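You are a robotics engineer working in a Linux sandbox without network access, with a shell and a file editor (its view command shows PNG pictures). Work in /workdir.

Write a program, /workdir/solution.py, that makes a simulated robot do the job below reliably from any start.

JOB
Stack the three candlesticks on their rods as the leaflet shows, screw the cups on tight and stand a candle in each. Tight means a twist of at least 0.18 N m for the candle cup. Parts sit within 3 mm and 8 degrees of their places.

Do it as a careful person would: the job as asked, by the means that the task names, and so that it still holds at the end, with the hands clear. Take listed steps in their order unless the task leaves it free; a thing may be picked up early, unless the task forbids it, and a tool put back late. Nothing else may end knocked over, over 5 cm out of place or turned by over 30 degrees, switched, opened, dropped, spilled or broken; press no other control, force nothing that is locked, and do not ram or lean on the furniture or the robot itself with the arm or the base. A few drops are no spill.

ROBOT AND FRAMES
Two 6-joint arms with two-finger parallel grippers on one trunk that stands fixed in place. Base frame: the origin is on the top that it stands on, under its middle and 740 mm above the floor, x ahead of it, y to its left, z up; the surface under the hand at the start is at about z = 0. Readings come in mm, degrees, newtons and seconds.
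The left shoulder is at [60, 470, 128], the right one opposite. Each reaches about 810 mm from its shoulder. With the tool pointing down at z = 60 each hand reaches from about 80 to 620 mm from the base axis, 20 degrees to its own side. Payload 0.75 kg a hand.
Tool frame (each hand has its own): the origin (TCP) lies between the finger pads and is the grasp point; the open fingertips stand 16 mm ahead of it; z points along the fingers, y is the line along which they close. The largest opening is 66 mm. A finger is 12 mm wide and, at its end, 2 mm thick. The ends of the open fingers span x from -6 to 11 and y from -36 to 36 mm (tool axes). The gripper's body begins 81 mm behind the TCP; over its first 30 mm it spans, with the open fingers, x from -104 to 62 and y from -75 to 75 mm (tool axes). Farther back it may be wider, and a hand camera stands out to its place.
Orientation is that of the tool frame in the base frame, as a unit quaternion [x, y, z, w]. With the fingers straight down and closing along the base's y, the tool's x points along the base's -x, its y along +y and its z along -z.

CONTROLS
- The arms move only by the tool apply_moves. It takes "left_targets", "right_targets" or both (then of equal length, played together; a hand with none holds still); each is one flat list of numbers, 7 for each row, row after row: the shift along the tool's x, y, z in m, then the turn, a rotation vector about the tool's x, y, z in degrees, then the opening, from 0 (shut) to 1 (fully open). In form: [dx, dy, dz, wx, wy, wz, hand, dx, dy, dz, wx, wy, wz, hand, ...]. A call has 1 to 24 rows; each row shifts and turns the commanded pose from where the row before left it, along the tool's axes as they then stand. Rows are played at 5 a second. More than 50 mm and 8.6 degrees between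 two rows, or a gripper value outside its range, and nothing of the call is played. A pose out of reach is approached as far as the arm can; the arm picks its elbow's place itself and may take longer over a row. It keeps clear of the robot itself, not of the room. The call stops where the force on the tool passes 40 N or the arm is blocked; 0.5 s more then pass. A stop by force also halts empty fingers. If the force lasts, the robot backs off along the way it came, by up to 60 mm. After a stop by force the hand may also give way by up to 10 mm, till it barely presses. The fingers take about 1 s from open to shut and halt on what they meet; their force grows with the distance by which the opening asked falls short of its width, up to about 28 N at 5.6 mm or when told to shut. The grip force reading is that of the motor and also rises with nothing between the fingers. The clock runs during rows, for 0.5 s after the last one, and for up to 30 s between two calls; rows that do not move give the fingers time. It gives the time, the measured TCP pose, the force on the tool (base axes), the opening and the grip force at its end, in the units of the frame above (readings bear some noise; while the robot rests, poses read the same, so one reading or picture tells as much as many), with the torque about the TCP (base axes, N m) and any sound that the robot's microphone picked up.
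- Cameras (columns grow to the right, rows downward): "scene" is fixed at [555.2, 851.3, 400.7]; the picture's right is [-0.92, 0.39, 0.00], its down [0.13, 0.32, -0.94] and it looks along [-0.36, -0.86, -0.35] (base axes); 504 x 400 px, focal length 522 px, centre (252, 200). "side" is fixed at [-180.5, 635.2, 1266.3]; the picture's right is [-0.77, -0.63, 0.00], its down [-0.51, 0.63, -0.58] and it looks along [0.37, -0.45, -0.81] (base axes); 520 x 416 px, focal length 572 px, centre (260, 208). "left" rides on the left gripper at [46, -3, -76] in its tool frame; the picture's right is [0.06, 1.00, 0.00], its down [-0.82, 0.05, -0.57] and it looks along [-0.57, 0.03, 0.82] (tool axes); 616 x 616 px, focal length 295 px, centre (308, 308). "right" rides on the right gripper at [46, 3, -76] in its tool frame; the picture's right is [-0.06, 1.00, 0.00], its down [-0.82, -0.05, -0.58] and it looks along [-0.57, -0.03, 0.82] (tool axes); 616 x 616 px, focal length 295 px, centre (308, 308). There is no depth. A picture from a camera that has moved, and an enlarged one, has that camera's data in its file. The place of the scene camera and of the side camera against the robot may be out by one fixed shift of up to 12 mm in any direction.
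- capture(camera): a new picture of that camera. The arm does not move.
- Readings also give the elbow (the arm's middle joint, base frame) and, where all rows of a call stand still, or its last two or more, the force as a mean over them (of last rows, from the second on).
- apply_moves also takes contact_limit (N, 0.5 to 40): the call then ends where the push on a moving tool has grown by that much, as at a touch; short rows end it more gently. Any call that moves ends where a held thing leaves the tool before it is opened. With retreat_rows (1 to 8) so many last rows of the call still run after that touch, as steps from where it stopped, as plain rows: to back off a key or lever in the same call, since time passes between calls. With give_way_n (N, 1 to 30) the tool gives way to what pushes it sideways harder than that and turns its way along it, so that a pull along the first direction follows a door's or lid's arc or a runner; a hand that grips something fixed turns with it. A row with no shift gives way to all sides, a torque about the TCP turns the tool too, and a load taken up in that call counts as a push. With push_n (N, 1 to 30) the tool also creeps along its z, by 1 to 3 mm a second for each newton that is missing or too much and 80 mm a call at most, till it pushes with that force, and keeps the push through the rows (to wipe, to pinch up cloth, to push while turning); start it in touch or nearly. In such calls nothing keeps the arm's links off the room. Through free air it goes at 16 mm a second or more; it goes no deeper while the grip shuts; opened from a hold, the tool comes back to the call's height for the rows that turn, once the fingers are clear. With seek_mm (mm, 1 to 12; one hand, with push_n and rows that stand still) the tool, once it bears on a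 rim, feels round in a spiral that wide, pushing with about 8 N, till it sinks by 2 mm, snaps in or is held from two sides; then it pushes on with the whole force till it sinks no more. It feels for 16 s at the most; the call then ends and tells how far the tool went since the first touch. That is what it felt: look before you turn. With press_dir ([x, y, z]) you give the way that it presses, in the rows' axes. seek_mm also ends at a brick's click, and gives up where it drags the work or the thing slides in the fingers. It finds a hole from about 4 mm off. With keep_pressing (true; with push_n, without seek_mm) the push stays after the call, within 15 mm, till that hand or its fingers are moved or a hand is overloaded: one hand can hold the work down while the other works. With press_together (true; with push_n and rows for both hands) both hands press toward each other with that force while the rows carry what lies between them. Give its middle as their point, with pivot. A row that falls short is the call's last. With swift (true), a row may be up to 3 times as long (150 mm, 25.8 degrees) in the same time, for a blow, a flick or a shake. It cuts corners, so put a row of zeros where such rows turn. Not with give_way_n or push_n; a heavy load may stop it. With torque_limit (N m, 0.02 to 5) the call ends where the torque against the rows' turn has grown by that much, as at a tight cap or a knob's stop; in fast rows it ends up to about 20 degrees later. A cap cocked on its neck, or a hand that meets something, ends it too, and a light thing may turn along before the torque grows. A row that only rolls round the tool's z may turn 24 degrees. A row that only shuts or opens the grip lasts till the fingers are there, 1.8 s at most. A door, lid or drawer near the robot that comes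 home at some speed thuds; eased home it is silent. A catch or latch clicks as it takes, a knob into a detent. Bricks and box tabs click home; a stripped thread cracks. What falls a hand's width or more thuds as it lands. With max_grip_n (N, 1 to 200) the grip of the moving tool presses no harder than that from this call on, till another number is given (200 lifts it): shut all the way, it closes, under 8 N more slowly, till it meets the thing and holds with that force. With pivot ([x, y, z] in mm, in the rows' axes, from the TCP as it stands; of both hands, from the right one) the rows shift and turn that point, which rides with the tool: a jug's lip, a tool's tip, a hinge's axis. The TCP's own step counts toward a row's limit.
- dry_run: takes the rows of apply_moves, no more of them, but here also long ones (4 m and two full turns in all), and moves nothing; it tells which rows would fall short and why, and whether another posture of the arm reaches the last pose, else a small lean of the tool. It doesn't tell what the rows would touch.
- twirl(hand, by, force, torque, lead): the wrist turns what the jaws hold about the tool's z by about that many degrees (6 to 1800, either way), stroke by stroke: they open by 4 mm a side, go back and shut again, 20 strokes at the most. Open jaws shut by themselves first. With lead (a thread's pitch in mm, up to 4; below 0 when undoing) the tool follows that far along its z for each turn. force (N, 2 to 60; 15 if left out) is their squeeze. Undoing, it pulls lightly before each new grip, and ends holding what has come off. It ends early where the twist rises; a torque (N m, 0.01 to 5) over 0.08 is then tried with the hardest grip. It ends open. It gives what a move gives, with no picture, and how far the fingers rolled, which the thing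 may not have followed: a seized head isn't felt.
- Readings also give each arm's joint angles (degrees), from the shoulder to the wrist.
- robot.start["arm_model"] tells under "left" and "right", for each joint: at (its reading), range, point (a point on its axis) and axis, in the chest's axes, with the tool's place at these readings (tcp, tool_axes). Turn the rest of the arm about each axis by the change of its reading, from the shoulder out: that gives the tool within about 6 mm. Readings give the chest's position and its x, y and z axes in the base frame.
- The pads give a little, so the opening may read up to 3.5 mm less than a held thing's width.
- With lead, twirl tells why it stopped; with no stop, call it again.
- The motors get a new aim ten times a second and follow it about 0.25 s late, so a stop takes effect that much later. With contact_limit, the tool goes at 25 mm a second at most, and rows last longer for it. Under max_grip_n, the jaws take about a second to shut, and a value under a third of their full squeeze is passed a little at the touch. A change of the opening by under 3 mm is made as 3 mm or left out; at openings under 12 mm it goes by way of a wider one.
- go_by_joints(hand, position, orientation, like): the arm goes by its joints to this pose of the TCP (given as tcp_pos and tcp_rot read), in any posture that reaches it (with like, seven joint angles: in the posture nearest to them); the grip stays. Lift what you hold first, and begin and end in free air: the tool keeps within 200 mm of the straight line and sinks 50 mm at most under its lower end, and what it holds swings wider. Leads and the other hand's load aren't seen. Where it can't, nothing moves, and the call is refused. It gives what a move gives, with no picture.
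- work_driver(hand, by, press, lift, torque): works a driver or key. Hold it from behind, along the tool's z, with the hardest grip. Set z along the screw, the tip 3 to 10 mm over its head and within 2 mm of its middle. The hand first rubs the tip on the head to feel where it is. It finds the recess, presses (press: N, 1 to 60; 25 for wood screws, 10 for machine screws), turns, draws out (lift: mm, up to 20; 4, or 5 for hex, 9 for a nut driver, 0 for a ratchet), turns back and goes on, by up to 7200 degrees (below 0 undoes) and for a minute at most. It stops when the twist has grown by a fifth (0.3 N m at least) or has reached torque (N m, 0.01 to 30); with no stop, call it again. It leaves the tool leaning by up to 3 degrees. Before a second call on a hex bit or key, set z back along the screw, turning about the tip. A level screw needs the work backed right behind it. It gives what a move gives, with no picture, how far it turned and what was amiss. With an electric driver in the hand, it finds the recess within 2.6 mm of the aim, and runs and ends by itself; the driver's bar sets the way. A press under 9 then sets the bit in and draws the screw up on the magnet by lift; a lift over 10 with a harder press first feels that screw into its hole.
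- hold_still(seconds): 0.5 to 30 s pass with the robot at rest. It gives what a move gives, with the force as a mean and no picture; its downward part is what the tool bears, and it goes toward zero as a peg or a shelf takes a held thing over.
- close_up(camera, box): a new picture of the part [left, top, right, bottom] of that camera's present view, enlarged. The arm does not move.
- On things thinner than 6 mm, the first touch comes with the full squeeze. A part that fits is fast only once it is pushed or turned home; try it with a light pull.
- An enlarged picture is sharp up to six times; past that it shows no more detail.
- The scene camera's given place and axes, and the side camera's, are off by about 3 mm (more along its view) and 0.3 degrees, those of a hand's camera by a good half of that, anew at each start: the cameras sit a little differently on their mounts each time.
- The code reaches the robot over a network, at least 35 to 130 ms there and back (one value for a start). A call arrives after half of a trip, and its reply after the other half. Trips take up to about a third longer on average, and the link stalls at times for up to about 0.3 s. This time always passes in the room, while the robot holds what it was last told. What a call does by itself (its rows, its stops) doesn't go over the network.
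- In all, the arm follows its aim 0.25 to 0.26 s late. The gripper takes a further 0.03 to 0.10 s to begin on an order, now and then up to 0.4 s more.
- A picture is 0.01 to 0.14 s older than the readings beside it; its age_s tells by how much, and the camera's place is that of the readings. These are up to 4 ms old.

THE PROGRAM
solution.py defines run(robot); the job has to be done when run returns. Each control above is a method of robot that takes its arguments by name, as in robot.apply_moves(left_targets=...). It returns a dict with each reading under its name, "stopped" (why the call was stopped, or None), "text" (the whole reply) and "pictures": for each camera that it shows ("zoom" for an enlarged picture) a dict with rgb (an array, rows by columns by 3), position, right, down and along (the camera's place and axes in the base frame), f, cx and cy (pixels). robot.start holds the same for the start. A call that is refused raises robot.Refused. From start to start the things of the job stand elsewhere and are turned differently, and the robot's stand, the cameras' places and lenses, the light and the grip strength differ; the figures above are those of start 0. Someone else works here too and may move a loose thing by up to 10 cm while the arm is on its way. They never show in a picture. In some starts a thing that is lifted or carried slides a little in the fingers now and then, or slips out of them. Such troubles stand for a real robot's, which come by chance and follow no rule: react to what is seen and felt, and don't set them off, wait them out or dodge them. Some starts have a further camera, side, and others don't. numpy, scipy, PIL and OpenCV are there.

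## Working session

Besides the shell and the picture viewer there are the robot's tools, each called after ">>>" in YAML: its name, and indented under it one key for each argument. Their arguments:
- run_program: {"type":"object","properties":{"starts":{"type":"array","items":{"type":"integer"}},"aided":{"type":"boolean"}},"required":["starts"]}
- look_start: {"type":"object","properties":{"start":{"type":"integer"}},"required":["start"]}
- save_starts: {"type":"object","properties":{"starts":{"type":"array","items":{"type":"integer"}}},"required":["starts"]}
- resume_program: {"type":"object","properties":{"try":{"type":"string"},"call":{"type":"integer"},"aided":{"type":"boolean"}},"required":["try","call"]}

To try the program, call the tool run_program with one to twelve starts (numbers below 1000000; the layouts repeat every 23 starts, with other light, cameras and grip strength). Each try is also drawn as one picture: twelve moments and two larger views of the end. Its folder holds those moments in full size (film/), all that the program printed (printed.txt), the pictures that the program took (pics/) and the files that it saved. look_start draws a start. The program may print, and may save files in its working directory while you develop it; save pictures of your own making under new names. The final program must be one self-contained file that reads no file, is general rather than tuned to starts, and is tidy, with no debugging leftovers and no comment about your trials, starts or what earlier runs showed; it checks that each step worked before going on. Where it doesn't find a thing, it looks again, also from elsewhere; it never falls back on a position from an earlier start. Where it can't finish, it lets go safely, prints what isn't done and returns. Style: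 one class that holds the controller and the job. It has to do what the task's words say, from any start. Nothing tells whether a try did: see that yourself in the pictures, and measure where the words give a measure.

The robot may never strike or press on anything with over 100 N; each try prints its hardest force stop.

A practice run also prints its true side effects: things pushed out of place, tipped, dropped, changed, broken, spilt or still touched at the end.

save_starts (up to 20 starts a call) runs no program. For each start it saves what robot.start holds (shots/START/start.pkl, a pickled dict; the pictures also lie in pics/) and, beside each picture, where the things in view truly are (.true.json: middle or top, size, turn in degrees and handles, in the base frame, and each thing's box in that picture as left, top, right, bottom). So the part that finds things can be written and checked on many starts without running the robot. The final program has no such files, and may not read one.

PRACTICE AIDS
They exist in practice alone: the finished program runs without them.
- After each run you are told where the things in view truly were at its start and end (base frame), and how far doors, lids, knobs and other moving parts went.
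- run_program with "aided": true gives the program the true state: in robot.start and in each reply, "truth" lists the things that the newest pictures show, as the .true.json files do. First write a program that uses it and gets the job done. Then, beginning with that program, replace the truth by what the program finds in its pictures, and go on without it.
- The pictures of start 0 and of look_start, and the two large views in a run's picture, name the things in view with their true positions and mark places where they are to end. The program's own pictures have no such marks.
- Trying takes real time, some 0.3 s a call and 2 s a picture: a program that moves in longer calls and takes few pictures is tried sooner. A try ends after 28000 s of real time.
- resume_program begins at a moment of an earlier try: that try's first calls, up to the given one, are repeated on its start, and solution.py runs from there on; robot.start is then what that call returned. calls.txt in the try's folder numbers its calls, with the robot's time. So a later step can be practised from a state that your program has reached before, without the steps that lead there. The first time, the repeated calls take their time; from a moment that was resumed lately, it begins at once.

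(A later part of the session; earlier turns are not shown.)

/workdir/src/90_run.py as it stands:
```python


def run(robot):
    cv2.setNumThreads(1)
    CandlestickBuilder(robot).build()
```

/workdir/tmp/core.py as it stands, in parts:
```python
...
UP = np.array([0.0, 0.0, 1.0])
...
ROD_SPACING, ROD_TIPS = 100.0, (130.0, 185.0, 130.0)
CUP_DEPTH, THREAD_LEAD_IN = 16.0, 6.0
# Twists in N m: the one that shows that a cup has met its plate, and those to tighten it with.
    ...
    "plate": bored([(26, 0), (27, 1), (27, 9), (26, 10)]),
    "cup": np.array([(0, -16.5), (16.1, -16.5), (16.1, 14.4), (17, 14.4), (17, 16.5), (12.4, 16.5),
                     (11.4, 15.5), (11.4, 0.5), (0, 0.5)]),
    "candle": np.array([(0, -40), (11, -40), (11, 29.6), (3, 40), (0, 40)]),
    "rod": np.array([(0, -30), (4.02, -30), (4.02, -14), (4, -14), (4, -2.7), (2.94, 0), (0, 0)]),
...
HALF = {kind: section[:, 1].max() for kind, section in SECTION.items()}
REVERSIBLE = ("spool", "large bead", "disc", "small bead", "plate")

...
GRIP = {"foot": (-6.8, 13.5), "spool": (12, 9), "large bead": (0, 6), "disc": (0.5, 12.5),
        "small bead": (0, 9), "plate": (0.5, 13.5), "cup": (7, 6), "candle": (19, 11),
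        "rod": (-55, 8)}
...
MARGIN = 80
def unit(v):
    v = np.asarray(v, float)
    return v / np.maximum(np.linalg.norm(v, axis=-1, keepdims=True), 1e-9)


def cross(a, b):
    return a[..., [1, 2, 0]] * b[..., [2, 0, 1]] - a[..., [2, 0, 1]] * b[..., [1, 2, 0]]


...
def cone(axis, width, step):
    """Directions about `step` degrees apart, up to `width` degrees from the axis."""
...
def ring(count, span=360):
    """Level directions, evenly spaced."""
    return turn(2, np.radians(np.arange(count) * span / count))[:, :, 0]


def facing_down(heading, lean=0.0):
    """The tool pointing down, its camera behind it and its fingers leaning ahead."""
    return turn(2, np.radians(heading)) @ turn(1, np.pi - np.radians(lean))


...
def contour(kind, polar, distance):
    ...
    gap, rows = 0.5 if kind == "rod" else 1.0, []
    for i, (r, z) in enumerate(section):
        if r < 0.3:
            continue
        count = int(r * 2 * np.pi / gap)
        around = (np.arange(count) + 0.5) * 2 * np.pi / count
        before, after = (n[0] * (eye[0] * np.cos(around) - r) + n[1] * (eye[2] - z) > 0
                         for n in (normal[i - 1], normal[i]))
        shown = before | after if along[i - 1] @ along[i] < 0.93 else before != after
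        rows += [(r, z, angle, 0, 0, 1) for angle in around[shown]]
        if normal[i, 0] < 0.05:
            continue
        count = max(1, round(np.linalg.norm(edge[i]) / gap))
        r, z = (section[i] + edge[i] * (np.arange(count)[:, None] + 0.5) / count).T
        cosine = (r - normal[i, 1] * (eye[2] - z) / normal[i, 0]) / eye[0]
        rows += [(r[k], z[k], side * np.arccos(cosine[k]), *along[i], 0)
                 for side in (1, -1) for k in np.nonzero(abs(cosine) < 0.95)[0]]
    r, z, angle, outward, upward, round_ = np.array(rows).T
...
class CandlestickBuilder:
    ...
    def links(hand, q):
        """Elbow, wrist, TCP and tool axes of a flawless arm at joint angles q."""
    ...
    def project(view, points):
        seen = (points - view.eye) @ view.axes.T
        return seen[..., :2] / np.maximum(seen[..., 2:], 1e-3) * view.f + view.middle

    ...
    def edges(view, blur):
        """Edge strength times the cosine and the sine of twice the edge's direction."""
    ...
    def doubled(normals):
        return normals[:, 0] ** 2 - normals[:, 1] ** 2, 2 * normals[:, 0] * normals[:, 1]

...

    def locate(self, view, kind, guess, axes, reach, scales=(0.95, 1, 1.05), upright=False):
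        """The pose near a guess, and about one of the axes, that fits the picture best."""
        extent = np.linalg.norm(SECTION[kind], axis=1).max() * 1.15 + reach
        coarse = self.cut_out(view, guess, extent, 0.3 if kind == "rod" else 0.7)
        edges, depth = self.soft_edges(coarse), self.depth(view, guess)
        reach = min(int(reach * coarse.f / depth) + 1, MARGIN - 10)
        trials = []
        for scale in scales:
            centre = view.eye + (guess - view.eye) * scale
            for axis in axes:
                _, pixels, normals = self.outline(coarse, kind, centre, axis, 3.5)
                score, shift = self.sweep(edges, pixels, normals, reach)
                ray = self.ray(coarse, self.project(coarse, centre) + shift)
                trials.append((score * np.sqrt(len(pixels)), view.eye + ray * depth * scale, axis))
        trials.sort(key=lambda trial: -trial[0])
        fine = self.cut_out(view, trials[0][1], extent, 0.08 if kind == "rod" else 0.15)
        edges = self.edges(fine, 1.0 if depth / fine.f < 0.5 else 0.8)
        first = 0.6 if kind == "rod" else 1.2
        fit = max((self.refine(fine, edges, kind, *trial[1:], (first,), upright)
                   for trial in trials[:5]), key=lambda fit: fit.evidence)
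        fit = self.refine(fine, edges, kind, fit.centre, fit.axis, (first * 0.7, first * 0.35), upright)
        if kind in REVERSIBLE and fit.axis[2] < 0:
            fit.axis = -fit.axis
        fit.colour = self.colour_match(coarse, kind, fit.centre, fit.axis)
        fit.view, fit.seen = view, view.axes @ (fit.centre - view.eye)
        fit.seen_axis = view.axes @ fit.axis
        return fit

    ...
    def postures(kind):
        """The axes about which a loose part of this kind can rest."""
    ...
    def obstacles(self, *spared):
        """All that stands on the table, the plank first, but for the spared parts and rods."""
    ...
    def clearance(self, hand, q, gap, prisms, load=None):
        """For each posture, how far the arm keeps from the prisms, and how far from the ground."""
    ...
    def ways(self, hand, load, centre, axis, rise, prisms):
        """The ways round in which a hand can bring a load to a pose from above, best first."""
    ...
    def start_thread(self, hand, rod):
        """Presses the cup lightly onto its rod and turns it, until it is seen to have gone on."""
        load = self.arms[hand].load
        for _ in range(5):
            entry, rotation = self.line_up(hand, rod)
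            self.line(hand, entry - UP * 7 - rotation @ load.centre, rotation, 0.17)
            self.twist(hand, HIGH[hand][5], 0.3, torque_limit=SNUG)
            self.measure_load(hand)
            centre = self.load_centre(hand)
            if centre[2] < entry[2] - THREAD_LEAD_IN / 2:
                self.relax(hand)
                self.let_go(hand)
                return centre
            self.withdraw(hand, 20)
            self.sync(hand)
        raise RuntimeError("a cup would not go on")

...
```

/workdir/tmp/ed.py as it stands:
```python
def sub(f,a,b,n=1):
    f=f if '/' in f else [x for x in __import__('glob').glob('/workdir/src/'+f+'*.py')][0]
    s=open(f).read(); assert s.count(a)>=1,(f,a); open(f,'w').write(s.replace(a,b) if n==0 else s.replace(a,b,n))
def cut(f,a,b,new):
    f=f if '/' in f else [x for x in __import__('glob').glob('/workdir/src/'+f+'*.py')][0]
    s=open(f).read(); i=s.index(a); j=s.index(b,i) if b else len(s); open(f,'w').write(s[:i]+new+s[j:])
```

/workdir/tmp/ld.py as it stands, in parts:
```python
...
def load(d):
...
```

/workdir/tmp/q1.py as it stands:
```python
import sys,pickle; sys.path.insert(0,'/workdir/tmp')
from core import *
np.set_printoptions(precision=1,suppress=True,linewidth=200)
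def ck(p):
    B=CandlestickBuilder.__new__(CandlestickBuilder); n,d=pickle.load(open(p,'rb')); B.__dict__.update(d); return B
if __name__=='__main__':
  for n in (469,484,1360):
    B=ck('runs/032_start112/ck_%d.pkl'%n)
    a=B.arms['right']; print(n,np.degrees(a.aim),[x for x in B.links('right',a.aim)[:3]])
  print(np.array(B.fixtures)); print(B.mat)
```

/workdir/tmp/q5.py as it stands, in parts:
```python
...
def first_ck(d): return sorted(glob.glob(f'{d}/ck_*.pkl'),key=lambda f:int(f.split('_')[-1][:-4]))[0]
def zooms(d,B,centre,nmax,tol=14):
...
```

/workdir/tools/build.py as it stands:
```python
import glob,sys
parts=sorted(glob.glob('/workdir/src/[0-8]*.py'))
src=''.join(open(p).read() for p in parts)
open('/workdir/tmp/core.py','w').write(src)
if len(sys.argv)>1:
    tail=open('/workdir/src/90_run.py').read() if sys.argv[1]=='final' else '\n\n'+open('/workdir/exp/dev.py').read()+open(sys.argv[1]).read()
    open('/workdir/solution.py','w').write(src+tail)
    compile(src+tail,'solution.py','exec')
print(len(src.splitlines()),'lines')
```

View /workdir/tmp/m.png

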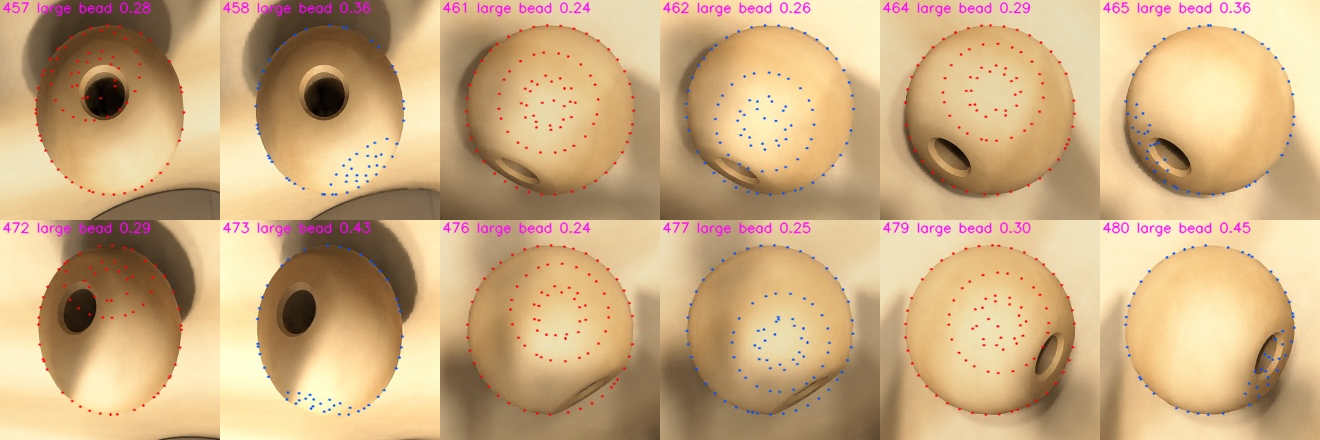

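```bash
cd /workdir; export OMP_NUM_THREADS=1; cp -r src tmp/src_ctx5; cat > tmp/e1.py <<'E'
from ed import *
# cup section
cut('10','    "cup": np.array([(0, -16.5)','    "candle": np.array','''    "cup": np.array([(0, -9), (3.5, -9), (3.5, -15.5), (5, -17), (12, -17), (16.1, -13), (16.1, 15),
                     (17, 15), (17, 17), (12.4, 17), (11.4, 16), (11.4, 1), (0, 1)]),
''')
sub('10','"cup": (7, 6)','"cup": (7.5, 6)')
sub('10','CUP_DEPTH, THREAD_LEAD_IN = 16.0, 6.0','CUP_DEPTH, THREAD_LEAD_IN = 16.0, 7.0')
sub('60','entry - UP * 7 - rotation','entry - UP * (THREAD_LEAD_IN + 1) - rotation')
sub('10','REVERSIBLE = ("spool", "large bead", "disc", "small bead", "plate")','BEADS = ("large bead", "small bead")\nREVERSIBLE = ("spool", "disc", "plate", *BEADS)')
sub('10','''        shown = before | after if along[i - 1] @ along[i] < 0.93 else before != after
''','''        crease = along[i - 1] @ along[i] < (0.72 if kind in BEADS else 0.93)
        shown = before | after if crease else before != after
''')
sub('30','''    def locate(self,''','''    def bore_axis(self, view, edges, kind, centre):
        """The axis about a bead's centre that puts the mouth of its bore best onto the edges."""
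        axes = cone(view.eye - centre, 75, 3)[:, None]
        first = unit(cross(axes, np.array([1, 0.01, 0.02])))
        outward = first * ring(24)[:, :1] + cross(axes, first) * ring(24)[:, 1:2]
        mouth = centre + axes * (HALF[kind] - 0.5) + outward * 4.8
        pixels = self.project(view, mouth)
        ahead = unit(self.project(view, mouth + cross(axes, outward) * 0.1) - pixels)
        at = (pixels + MARGIN - 0.5).astype(np.float32)
        scores = sum(cv2.remap(m, at, None, cv2.INTER_LINEAR) * weight
                     for m, weight in zip(edges, self.doubled(ahead)))
        return axes[scores.sum(1).argmin(), 0]

    def locate(self,''')
sub('30','return normals[:, 0] ** 2 - normals[:, 1] ** 2, 2 * normals[:, 0] * normals[:, 1]','''x, y = np.moveaxis(normals, -1, 0)
        return x * x - y * y, 2 * x * y''')
sub('30','''        trials.sort(key=lambda trial: -trial[0])
''','''        trials.sort(key=lambda trial: -trial[0])
        if kind in BEADS:
            trials.insert(0, (*trials[0][:2], self.bore_axis(coarse, edges, kind, trials[0][1])))
''')
E
python3 tmp/e1.py; python3 tools/build.py; cat > tmp/q7.py <<'E'
from q5 import *
S=[]
if not os.path.exists('tmp/beads.pkl'):
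  for d,nmax in [('runs/032_start112',545),('runs/032_start93',0),('runs/032_start107',0),('runs/032_start110',0),('runs/032_start98',0),('runs/032_start105',0)]:
    f=first_ck(d); B=ck(f); n=nmax or int(f.split('_')[-1][:-4])
    for p in B.parts:
        if p.kind in BEADS:
            z=zooms(d,B,p.centre,n if p.centre[0]<130 else min(n,290)); print(d,p.kind,p.centre,p.axis,[v.n for v in z]); S+=[(f,v,p.kind,p.centre,p.axis) for v in z[:(20 if p.axis[2]<.9 or p.centre[0]<130 else 2)]]
  pickle.dump(S,open('tmp/beads.pkl','wb'))
S=pickle.load(open('tmp/beads.pkl','rb')); Bs={f:ck(f) for f in {s[0] for s in S}}
for f,v,k,c,a in S:
    B=Bs[f]; r=B.locate(v,k,c,B.postures(k),8)
    print(f[10:18],v.n,k,c.round(),'sc %.2f'%r.score,r.centre-c,(r.axis*100).round())
E
python3 tmp/q7.py
```

```text
1834 lines
runs/032_start112 small bead [202.8 384.9  19.4] [0. 0. 1.] [23, 59, 115]
runs/032_start112 large bead [332.4 172.   24.9] [0. 0. 1.] [25, 36, 86, 103, 116, 231]
runs/032_start112 large bead [ 456.6 -350.    24.9] [0. 0. 1.] [160, 168, 173, 182, 196, 268]
runs/032_start112 large bead [125.   13.4  17.3] [ 1.  -0.   0.1] [76, 117, 207, 256, 504, 505, 508, 509, 511, 512, 519, 520, 524, 525, 527, 528, 537]
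runs/032_start93 large bead [156.  -25.4  16.2] [-0.2 -0.   1. ] [75, 118, 146, 217, 224, 262]
runs/032_start93 small bead [215.7 399.4  12. ] [-0.1  1.   0.3] [22, 56, 59, 105, 116]
runs/032_start93 large bead [ 257.5 -404.8   24.8] [0. 0. 1.] [145, 157, 198, 249, 260]
runs/032_start93 large bead [304.5 402.1  16.9] [-0.   0.2  1. ] [32, 54, 126]
runs/032_start107 small bead [189.6 449.2  10.4] [0. 0. 1.] [24, 60, 131]
runs/032_start107 large bead [401.9 417.3  25. ] [0. 0. 1.] [36, 43, 49, 61, 129]
runs/032_start107 large bead [496.5 237.   24.8] [0. 0. 1.] [35, 42, 51, 71, 100, 110]
runs/032_start107 large bead [ 202.1 -385.3   24.9] [0. 0. 1.] [153, 199, 270]
runs/032_start110 small bead [400.8  68.3  19.4] [0. 0. 1.] [33, 39, 66, 74, 85, 93, 119, 231, 276]
runs/032_start110 large bead [427.7 265.   25. ] [0. 0. 1.] [32, 38, 47, 64, 94, 105]
runs/032_start110 large bead [279.3 294.3  25. ] [0. 0. 1.] [23, 31, 53, 65, 86, 106, 120]
runs/032_start110 large bead [ 437.5 -245.7   24.7] [0. 0. 1.] [162, 180, 190, 217, 252, 261]
runs/032_start98 small bead [346.5 118.   19.1] [0. 0. 1.] [36, 72, 80, 92, 102, 123, 225, 250]
runs/032_start98 large bead [223.9 173.   25. ] [0. 0. 1.] [25, 58, 71, 91, 111, 125, 237]
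runs/032_start98 large bead [324.6 196.1  24.8] [0. 0. 1.] [26, 35, 73, 93, 110, 124, 223, 238, 254]
runs/032_start98 large bead [ 234.  -530.5   17.7] [ 0.1 -0.2  1. ] [156, 205, 287]
runs/032_start105 large bead [520.6 257.5  24.8] [0. 0. 1.] [37, 46, 50, 67, 95, 104]
runs/032_start105 small bead [244.3 415.7  13.7] [-0.7 -0.6  0.3] [27, 36, 58, 105, 117, 125]
runs/032_start105 large bead [413.4 -11.5  25.2] [0. 0. 1.] [45, 68, 75, 86, 94, 118, 156, 174, 211, 223, 239, 251, 276]
runs/032_start105 large bead [ 501.9 -334.2   24.9] [0. 0. 1.] [173, 184, 199, 209, 289]
tart112/ 23 small bead [203. 385.  19.] sc 0.50 [-1.   0.8 -0.9] [ -0.  -0. 100.]
tart112/ 59 small bead [203. 385.  19.] sc 0.61 [-1.7  0.2 -1.3] [  0.   0. 100.]
tart112/ 25 large bead [332. 172.  25.] sc 0.50 [-0.7  0.9 -0.8] [  1.  -1. 100.]
tart112/ 36 large bead [332. 172.  25.] sc 0.53 [ 0.1  0.1 -0.4] [  0.  -0. 100.]
tart112/ 160 large bead [ 457. -350.   25.] sc 0.44 [ 1.1  0.2 -0.4] [  1.  -0. 100.]
tart112/ 168 large bead [ 457. -350.   25.] sc 0.51 [ 2.   0.2 -0.1] [ -0.  -0. 100.]
tart112/ 76 large bead [125.  13.  17.] sc 0.59 [0.1 0.3 1.2] [93.  6. 35.]
tart112/ 117 large bead [125.  13.  17.] sc 0.59 [-0.2  2.6  0.8] [93.  6. 35.]
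tart112/ 207 large bead [125.  13.  17.] sc 0.62 [ 1.2 -0.2  0.8] [93.  6. 35.]
tart112/ 256 large bead [125.  13.  17.] sc 0.62 [ 1.8 -1.   1.2] [94.  6. 35.]
tart112/ 504 large bead [125.  13.  17.] sc 0.51 [ 0.5 -1.4  0.9] [93.  5. 35.]
tart112/ 505 large bead [125.  13.  17.] sc 0.52 [ 0.5 -1.4  1. ] [93.  5. 35.]
tart112/ 508 large bead [125.  13.  17.] sc 0.39 [-0.8 -1.2  1.5] [ 84. -51.  19.]
tart112/ 509 large bead [125.  13.  17.] sc 0.38 [-0.4 -1.1  1.5] [ 78. -59.  21.]
tart112/ 511 large bead [125.  13.  17.] sc 0.55 [-0.6 -2.3  2.7] [93.  6. 35.]
tart112/ 512 large bead [125.  13.  17.] sc 0.55 [-0.6 -2.3  2.7] [93.  6. 35.]
tart112/ 519 large bead [125.  13.  17.] sc 0.53 [ 2.9 -2.5 -1. ] [93.  5. 35.]
tart112/ 520 large bead [125.  13.  17.] sc 0.55 [ 2.9 -2.5 -1. ] [93.  5. 35.]
tart112/ 524 large bead [125.  13.  17.] sc 0.53 [ 0.1 -0.2  1.2] [93.  5. 37.]
tart112/ 525 large bead [125.  13.  17.] sc 0.53 [ 0.2 -0.2  1.2] [93.  5. 37.]
tart112/ 527 large bead [125.  13.  17.] sc 0.59 [ 2.4 -1.8  0.6] [93.  5. 36.]
tart112/ 528 large bead [125.  13.  17.] sc 0.59 [ 2.3 -1.8  0.6] [93.  5. 36.]
tart112/ 537 large bead [125.  13.  17.] sc 0.60 [-1.2  1.   0.6] [93.  6. 36.]
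tart93/c 75 large bead [156. -25.  16.] sc 0.61 [-0.5 -0.5  2.6] [-18.  -3.  98.]
tart93/c 118 large bead [156. -25.  16.] sc 0.59 [-0.6  1.8  2.2] [-18.  -4.  98.]
tart93/c 22 small bead [216. 399.  12.] sc 0.64 [-1.3  0.9  0.2] [-5. 95. 30.]
tart93/c 56 small bead [216. 399.  12.] sc 0.60 [-1.8  1.4  0.2] [-5. 95. 30.]
tart93/c 59 small bead [216. 399.  12.] sc 0.59 [-1.8  1.4  0.2] [-5. 95. 30.]
tart93/c 105 small bead [216. 399.  12.] sc 0.61 [-1.5  3.3 -0.1] [-5. 95. 31.]
tart93/c 116 small bead [216. 399.  12.] sc 0.21 [-13.2  11.4 -19.7] [-21.  98.   6.]
tart93/c 145 large bead [ 258. -405.   25.] sc 0.55 [-1.4 -0.  -0.3] [  0.  -0. 100.]
tart93/c 157 large bead [ 258. -405.   25.] sc 0.52 [-0.1 -0.3 -1.4] [ -1.   0. 100.]
tart93/c 32 large bead [304. 402.  17.] sc 0.49 [ 0.5 -0.3  0.8] [-1. 16. 99.]
tart93/c 54 large bead [304. 402.  17.] sc 0.48 [-1.   0.2 -0.3] [-1. 15. 99.]
tart107/ 24 small bead [190. 449.  10.] sc 0.56 [-0.7  1.9 -1.7] [ -0.   0. 100.]
tart107/ 60 small bead [190. 449.  10.] sc 0.60 [-1.1  0.5 -2.3] [ -0.   0. 100.]
tart107/ 36 large bead [402. 417.  25.] sc 0.56 [ 0.8 -0.2 -0.4] [ -0.   1. 100.]
tart107/ 43 large bead [402. 417.  25.] sc 0.54 [ 1.5 -0.2  0.5] [ -1.   1. 100.]
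tart107/ 35 large bead [497. 237.  25.] sc 0.45 [ 3.2 -0.5 -3.3] [  4.   0. 100.]
tart107/ 42 large bead [497. 237.  25.] sc 0.48 [1.6 0.1 0.7] [ -1.   0. 100.]
tart107/ 153 large bead [ 202. -385.   25.] sc 0.57 [-0.9 -0.4 -0.7] [ -0.   0. 100.]
tart107/ 199 large bead [ 202. -385.   25.] sc 0.58 [-1.4 -0.5 -0.1] [  0.  -0. 100.]
tart110/ 33 small bead [401.  68.  19.] sc 0.55 [-0.1 -1.6  1.8] [ -1.   1. 100.]
tart110/ 39 small bead [401.  68.  19.] sc 0.54 [-0.1 -0.4  1.5] [ -1.  -0. 100.]
tart110/ 32 large bead [428. 265.  25.] sc 0.52 [-0.2 -1.7  1. ] [  1.   1. 100.]
tart110/ 38 large bead [428. 265.  25.] sc 0.56 [ 0.2 -0.7  0.9] [ -1.   0. 100.]
tart110/ 23 large bead [279. 294.  25.] sc 0.50 [-0.9 -0.5 -0.7] [  1.   1. 100.]
tart110/ 31 large bead [279. 294.  25.] sc 0.54 [ 0.1 -1.  -0. ] [ -1.   0. 100.]
tart110/ 162 large bead [ 437. -246.   25.] sc 0.50 [0.3 0.7 0.3] [  2.  -1. 100.]
tart110/ 180 large bead [ 437. -246.   25.] sc 0.58 [0.3 0.8 1. ] [  0.  -0. 100.]
tart98/c 36 small bead [346. 118.  19.] sc 0.56 [ 0.9 -0.7  1.2] [ -0.   1. 100.]
tart98/c 72 small bead [346. 118.  19.] sc 0.56 [-0.2 -0.7  1.2] [ -0.   0. 100.]
tart98/c 25 large bead [224. 173.  25.] sc 0.54 [-0.3 -0.7  0.4] [  0.  -0. 100.]
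tart98/c 58 large bead [224. 173.  25.] sc 0.57 [-0.6  0.1  0.9] [ -0.   0. 100.]
tart98/c 26 large bead [325. 196.  25.] sc 0.51 [ 0.3 -0.9  0.4] [  1.  -1. 100.]
tart98/c 35 large bead [325. 196.  25.] sc 0.50 [ 1.  -0.5  1. ] [ -0.   0. 100.]
tart98/c 156 large bead [ 234. -531.   18.] sc 0.50 [-0.7 -0.8 -0.6] [  8. -15.  98.]
tart98/c 205 large bead [ 234. -531.   18.] sc 0.42 [-1.6 -1.6 -1.2] [  9. -15.  98.]
tart105/ 37 large bead [521. 258.  25.] sc 0.56 [ 0.5 -1.1 -0.2] [  1.   0. 100.]
tart105/ 46 large bead [521. 258.  25.] sc 0.50 [ 1.1 -0.6  0.2] [  0.   0. 100.]
tart105/ 27 small bead [244. 416.  14.] sc 0.57 [ 0.1  0.2 -2.1] [-71. -64.  30.]
tart105/ 36 small bead [244. 416.  14.] sc 0.58 [ 0.5  0.1 -2.1] [-72. -63.  30.]
tart105/ 58 small bead [244. 416.  14.] sc 0.58 [-0.3 -0.5 -1.9] [-71. -64.  30.]
tart105/ 105 small bead [244. 416.  14.] sc 0.57 [-0.8  0.5 -2.7] [-71. -63.  30.]
tart105/ 117 small bead [244. 416.  14.] sc 0.57 [ 0.7 -0.7 -2.3] [-71. -63.  31.]
tart105/ 125 small bead [244. 416.  14.] sc 0.52 [ 0.  -0.8 -1.8] [-76. -65.  10.]
tart105/ 45 large bead [413. -11.  25.] sc 0.55 [ 0.9  0.1 -0.5] [ -0.  -1. 100.]
tart105/ 68 large bead [413. -11.  25.] sc 0.54 [ 1.1 -0.6  1.2] [  1.  -0. 100.]
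tart105/ 173 large bead [ 502. -334.   25.] sc 0.44 [ 2.4  1.  -0.5] [ -0.   0. 100.]
tart105/ 184 large bead [ 502. -334.   25.] sc 0.54 [1.1 1.2 0.3] [ -0.   1. 100.]
```

```bash
cd /workdir; export OMP_NUM_THREADS=1; for x in "105 993" "100 1114" "98 1003" "110 1041"; do set -- $x; echo == $1; grep -v TEXT runs/032_start$1/log.txt | awk -v n=$2 '$1>=n-13 && $1<=n+10' | grep -v "load \[\|gap" | cut -c1-140; done; grep -n "^99[0-9] \|^98[5-9] " runs/032_start105/calls.txt; grep "TEXT" runs/032_start105/log.txt | awk '$1>=985 && $1<=1000'
```

```text
== 105
981   inspect candle OK sc 0.56 col 0.59 at [ 445.6 -139.5   19.8] d [-4.4  0.5 -0.2] tilt 88.4
981 MOVE candle t=1625 real=3145 cpu=133
981 pick right candle [ 445.6 -139.5   19.8] [ 0. -1.  0.] tilt 50
984   inspect candle OK sc 0.51 col 0.60 at [ 444.9 -140.7   20. ] d [-0.7 -1.2  0.2] tilt 88.8
990   inspect candle OK sc 0.44 col 0.60 at [ 440.6 -141.8   64.1] d [-0.1 -0.7 -1.5] tilt 87.6
993   inspect candle OK sc 0.34 col 0.32 at [326.5 -44.5 258.8] d [ 0.5  0.9 -0.4] tilt 1.1
993   inspect cup out of view
993   inspect cup out of view
993 SETBACK line_up a rod was not where it had been
993 set_down right [220. 120.  49.] [0. 0. 1.]
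995   inspect candle OK sc 0.35 col 0.09 at [221.3 121.8  78.1] d [-0.   0.   0.1] tilt 0.4
999   adopt candle [220. 120.  49.] [0. 0. 1.]  
1001   inspect candle OK sc 0.35 col 0.25 at [218.7 121.6  49.8] d [-1.3  1.6  0.8] tilt 0.7
1003   inspect cup OK sc 0.42 col 0.87 at [313.3 -63.5 192.7] d [-0.5 -0.5  2.2] tilt 0.0
1003 rods [array([314.3,  36.1, 130. ]), array([313.3, -63.5, 185. ]), array([ 312.1, -163.3,  130. ])]
1003 MOVE candle t=1670 real=3190 cpu=134
1003 pick left candle [218.7 121.6  49.8] [0. 0. 1.] tilt 30
== 100
1102   inspect candle OK sc 0.36 col 0.66 at [ 454.4 -100.3   20.4] d [ 4.4 -0.3  0.4] tilt 87.1
1102 MOVE candle t=1835 real=3422 cpu=164
1102 pick left candle [ 454.4 -100.3   20.4] [0. 1. 0.] tilt 50
1105   inspect candle OK sc 0.48 col 0.76 at [453.3 -95.7  19.5] d [-1.1  4.6 -0.9] tilt 89.0
1111   inspect candle OK sc 0.42 col 0.82 at [454.1 -93.4  68.8] d [ 0.1  0.3 -0.3] tilt 88.0
1114   inspect candle OK sc 0.33 col 0.16 at [323.4 -80.4 256.9] d [-0.2  0.6 -0.4] tilt 3.2
1114   inspect cup out of view
1114   inspect cup out of view
1114 SETBACK line_up a rod was not where it had been
1114 set_down left [220. 110.  49.] [0. 0. 1.]
1117   inspect candle OK sc 0.47 col 0.11 at [219.  106.2  73.5] d [-0.9 -1.1 -0.1] tilt 2.3
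1121   adopt candle [220. 110.  49.] [0. 0. 1.]  
1123   inspect candle OK sc 0.33 col 0.33 at [221.2 108.8  48.7] d [ 1.2 -1.2 -0.3] tilt 1.3
== 98
990   inspect candle OK sc 0.44 col 0.80 at [271.5 139.5  18.8] d [ 1.5 -0.5 -1.2] tilt 88.6
990 MOVE candle t=1693 real=3165 cpu=139
990 pick left candle [271.5 139.5  18.8] [0.7 0.7 0. ] tilt 50
994   inspect candle OK sc 0.53 col 0.74 at [271.4 140.8  19.6] d [-0.1  1.3  0.9] tilt 88.7
1000   inspect candle OK sc 0.41 col 0.74 at [270.1 142.6  65. ] d [ 0.2  0.4 -0.6] tilt 89.7
1003   inspect candle OK sc 0.33 col 0.11 at [ 345.8 -108.4  262. ] d [-0.2  0.  -0.1] tilt 0.9
1003   inspect cup out of view
1003   inspect cup out of view
1003 SETBACK line_up a rod was not where it had been
1003 set_down left [220.  10.  49.] [0. 0. 1.]
1005   inspect candle OK sc 0.47 col 0.11 at [219.4   9.6  74.6] d [ 0.3  0.5 -0.3] tilt 1.3
1009   adopt candle [220.  10.  49.] [0. 0. 1.]  
1011   inspect candle OK sc 0.38 col 0.22 at [220.4   7.6  48.6] d [ 0.4 -2.4 -0.4] tilt 2.8
== 110
1029   inspect candle OK sc 0.57 col 0.70 at [ 441.6 -188.5   18.7] d [ 1.6  1.5 -1.3] tilt 90.0
1029 MOVE candle t=1728 real=3193 cpu=143
1029 pick right candle [ 441.6 -188.5   18.7] [-0. -1.  0.] tilt 50
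1032   inspect candle OK sc 0.55 col 0.88 at [ 441.3 -189.7   19.8] d [-0.3 -1.2  1.1] tilt 87.9
1038   inspect candle OK sc 0.44 col 0.88 at [ 438.9 -192.    69.2] d [-0.  -1.1 -1.2] tilt 88.1
1041   inspect candle OK sc 0.36 col 0.36 at [323.4 -53.2 260.4] d [ 0.3  0.5 -0.3] tilt 0.6
1041   inspect cup out of view
1041   inspect cup out of view
1041 SETBACK line_up a rod was not where it had been
1041 set_down right [420.   0.  49.] [0. 0. 1.]
1043   inspect candle OK sc 0.41 col 0.20 at [421.6  -3.5  74.4] d [ 0.5 -0.7  0.1] tilt 0.9
1047   adopt candle [420.   0.  49.] [0. 0. 1.]  
1049   inspect candle OK sc 0.35 col 0.33 at [420.9  -2.   49.3] d [ 0.9 -2.   0.3] tilt 1.7
1051   inspect cup OK sc 0.40 col 0.87 at [309.8 -67.7 193.6] d [-0.2  1.7  3.1] tilt 0.0
1051 rods [array([310.1,  32.8, 130. ]), array([309.8, -67.7, 185. ]), array([ 309.5, -168.4,  130. ])]
1051 MOVE candle t=1771 real=3238 cpu=143
1051 pick right candle [420.9  -2.   49.3] [0. 0. 1.] tilt 10
985:985 1635.8 s apply_moves
986:986 1637.3 s apply_moves
987:987 1639.0 s apply_moves
988:988 1640.5 s apply_moves
989:989 1642.5 s apply_moves
990:990 1642.8 s close_up
991:991 1648.7 s apply_moves
992:992 1651.1 s apply_moves
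993:993 1651.4 s close_up
994:994 1655.7 s apply_moves
995:995 1656.0 s close_up
996:996 1658.0 s apply_moves
997:997 1659.6 s apply_moves
998:998 1661.3 s apply_moves
999:999 1663.9 s apply_moves
985 TEXT right joints allow a turn about the tool's z of: [90.0, -250.0]
986 TEXT right joints allow a turn about the tool's z of: [90.0, -250.0]
987 TEXT right joints allow a turn about the tool's z of: [100.0, -250.0]
988 TEXT right joints allow a turn about the tool's z of: [100.0, -250.0]
989 TEXT right joints allow a turn about the tool's z of: [90.0, -260.0]
991 TEXT right joints allow a turn about the tool's z of: [160.0, -180.0]
992 TEXT right joints allow a turn about the tool's z of: [160.0, -180.0]
994 TEXT right joints allow a turn about the tool's z of: [210.0, -130.0]
996 TEXT right joints allow a turn about the tool's z of: [220.0, -130.0]
997 TEXT right joints allow a turn about the tool's z of: [220.0, -130.0]
998 TEXT right joints allow a turn about the tool's z of: [230.0, -120.0]
999 TEXT right joints allow a turn about the tool's z of: [220.0, -130.0]
1000 TEXT right joints allow a turn about the tool's z of: [210.0, -140.0]
```

```bash
cd /workdir; export OMP_NUM_THREADS=1; cat > tmp/q8.py <<'E'
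from q1 import *
B=ck('runs/032_start112/ck_1493.pkl'); B.shunned=[]
load=Record(kind='candle',centre=np.array([18.7,0,23.1]),axis=facing_down(0,48.9)[2]); B.parts=[]
pr=B.obstacles()
for w in B.ways('right',load,np.array([220,20,49.]),UP,25,pr)[:3]:
    print(w.cost,np.degrees(w.q),np.degrees(w.above),B.clearance('right',np.array([w.q,w.above]),36,pr),B.links('right',w.q)[:3])
print([r.tip for r in B.rods])
E
python3 tmp/q8.py; grep "TEXT\|STOP" runs/032_start112/log.txt | awk '$1>=1500 && $1<=1512' | cut -c1-150;  grep "^150[4-9] \|^151[01] " runs/032_start112/calls.txt
```

```text
45.976171920781695 [ 64.9  16.3 113.1  74.8  19.8 -95.1] [ 65.   13.4 111.7  64.1  21.2 -83.6] (array([0.2, 0.2]), array([53.1, 78.1])) (array([ 119.9, -341.9,  399.2]), array([ 218. , -132. ,  208.6]), array([215.6,  16.9,  75.6]))
[array([346.1,  72.7, 130. ]), array([317.4, -23.5, 185. ]), array([ 285.4, -123.8,  130. ])]
1500 TEXT right joints allow a turn about the tool's z of: [110.0, -230.0]
1500 TEXT hardest press of base, trunk or arm so far: 47 N
1500 TEXT stops so far: 5, the hardest at 41 N
1502 TEXT right joints allow a turn about the tool's z of: [210.0, -130.0]
1502 TEXT hardest press of base, trunk or arm so far: 47 N
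1502 TEXT stops so far: 5, the hardest at 41 N
1503 TEXT right joints allow a turn about the tool's z of: [250.0, -90.0]
1503 TEXT hardest press of base, trunk or arm so far: 47 N
1503 TEXT stops so far: 5, the hardest at 41 N
1505 TEXT right joints allow a turn about the tool's z of: [250.0, -90.0]
1505 TEXT hardest press of base, trunk or arm so far: 47 N
1505 TEXT stops so far: 5, the hardest at 41 N
1507 TEXT right joints allow a turn about the tool's z of: [260.0, -90.0]
1507 TEXT hardest press of base, trunk or arm so far: 47 N
1507 TEXT stops so far: 5, the hardest at 41 N
1508 TEXT right joints allow a turn about the tool's z of: [270.0, -80.0]
1508 TEXT hardest press of base, trunk or arm so far: 47 N
1508 TEXT stops so far: 5, the hardest at 41 N
1509 TEXT right joints allow a turn about the tool's z of: [270.0, -80.0]
1509 TEXT hardest press of base, trunk or arm so far: 47 N
1509 TEXT stops so far: 5, the hardest at 41 N
1510 TEXT right joints allow a turn about the tool's z of: [270.0, -80.0]
1510 TEXT hardest press of base, trunk or arm so far: 47 N
1510 TEXT stops so far: 5, the hardest at 41 N
1511 TEXT right joints allow a turn about the tool's z of: [230.0, -110.0]
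1511 TEXT hardest press of base, trunk or arm so far: 47 N
1511 TEXT stops so far: 5, the hardest at 41 N
1512 TEXT right joints allow a turn about the tool's z of: [190.0, -150.0]
1512 TEXT hardest press of base, trunk or arm so far: 47 N
1512 TEXT stops so far: 5, the hardest at 41 N
1504 2747.7 s close_up
1505 2751.3 s apply_moves
1506 2751.6 s close_up
1507 2753.4 s apply_moves
1508 2755.0 s apply_moves
1509 2756.9 s apply_moves
1510 2758.3 s apply_moves
1511 2760.9 s apply_moves
```

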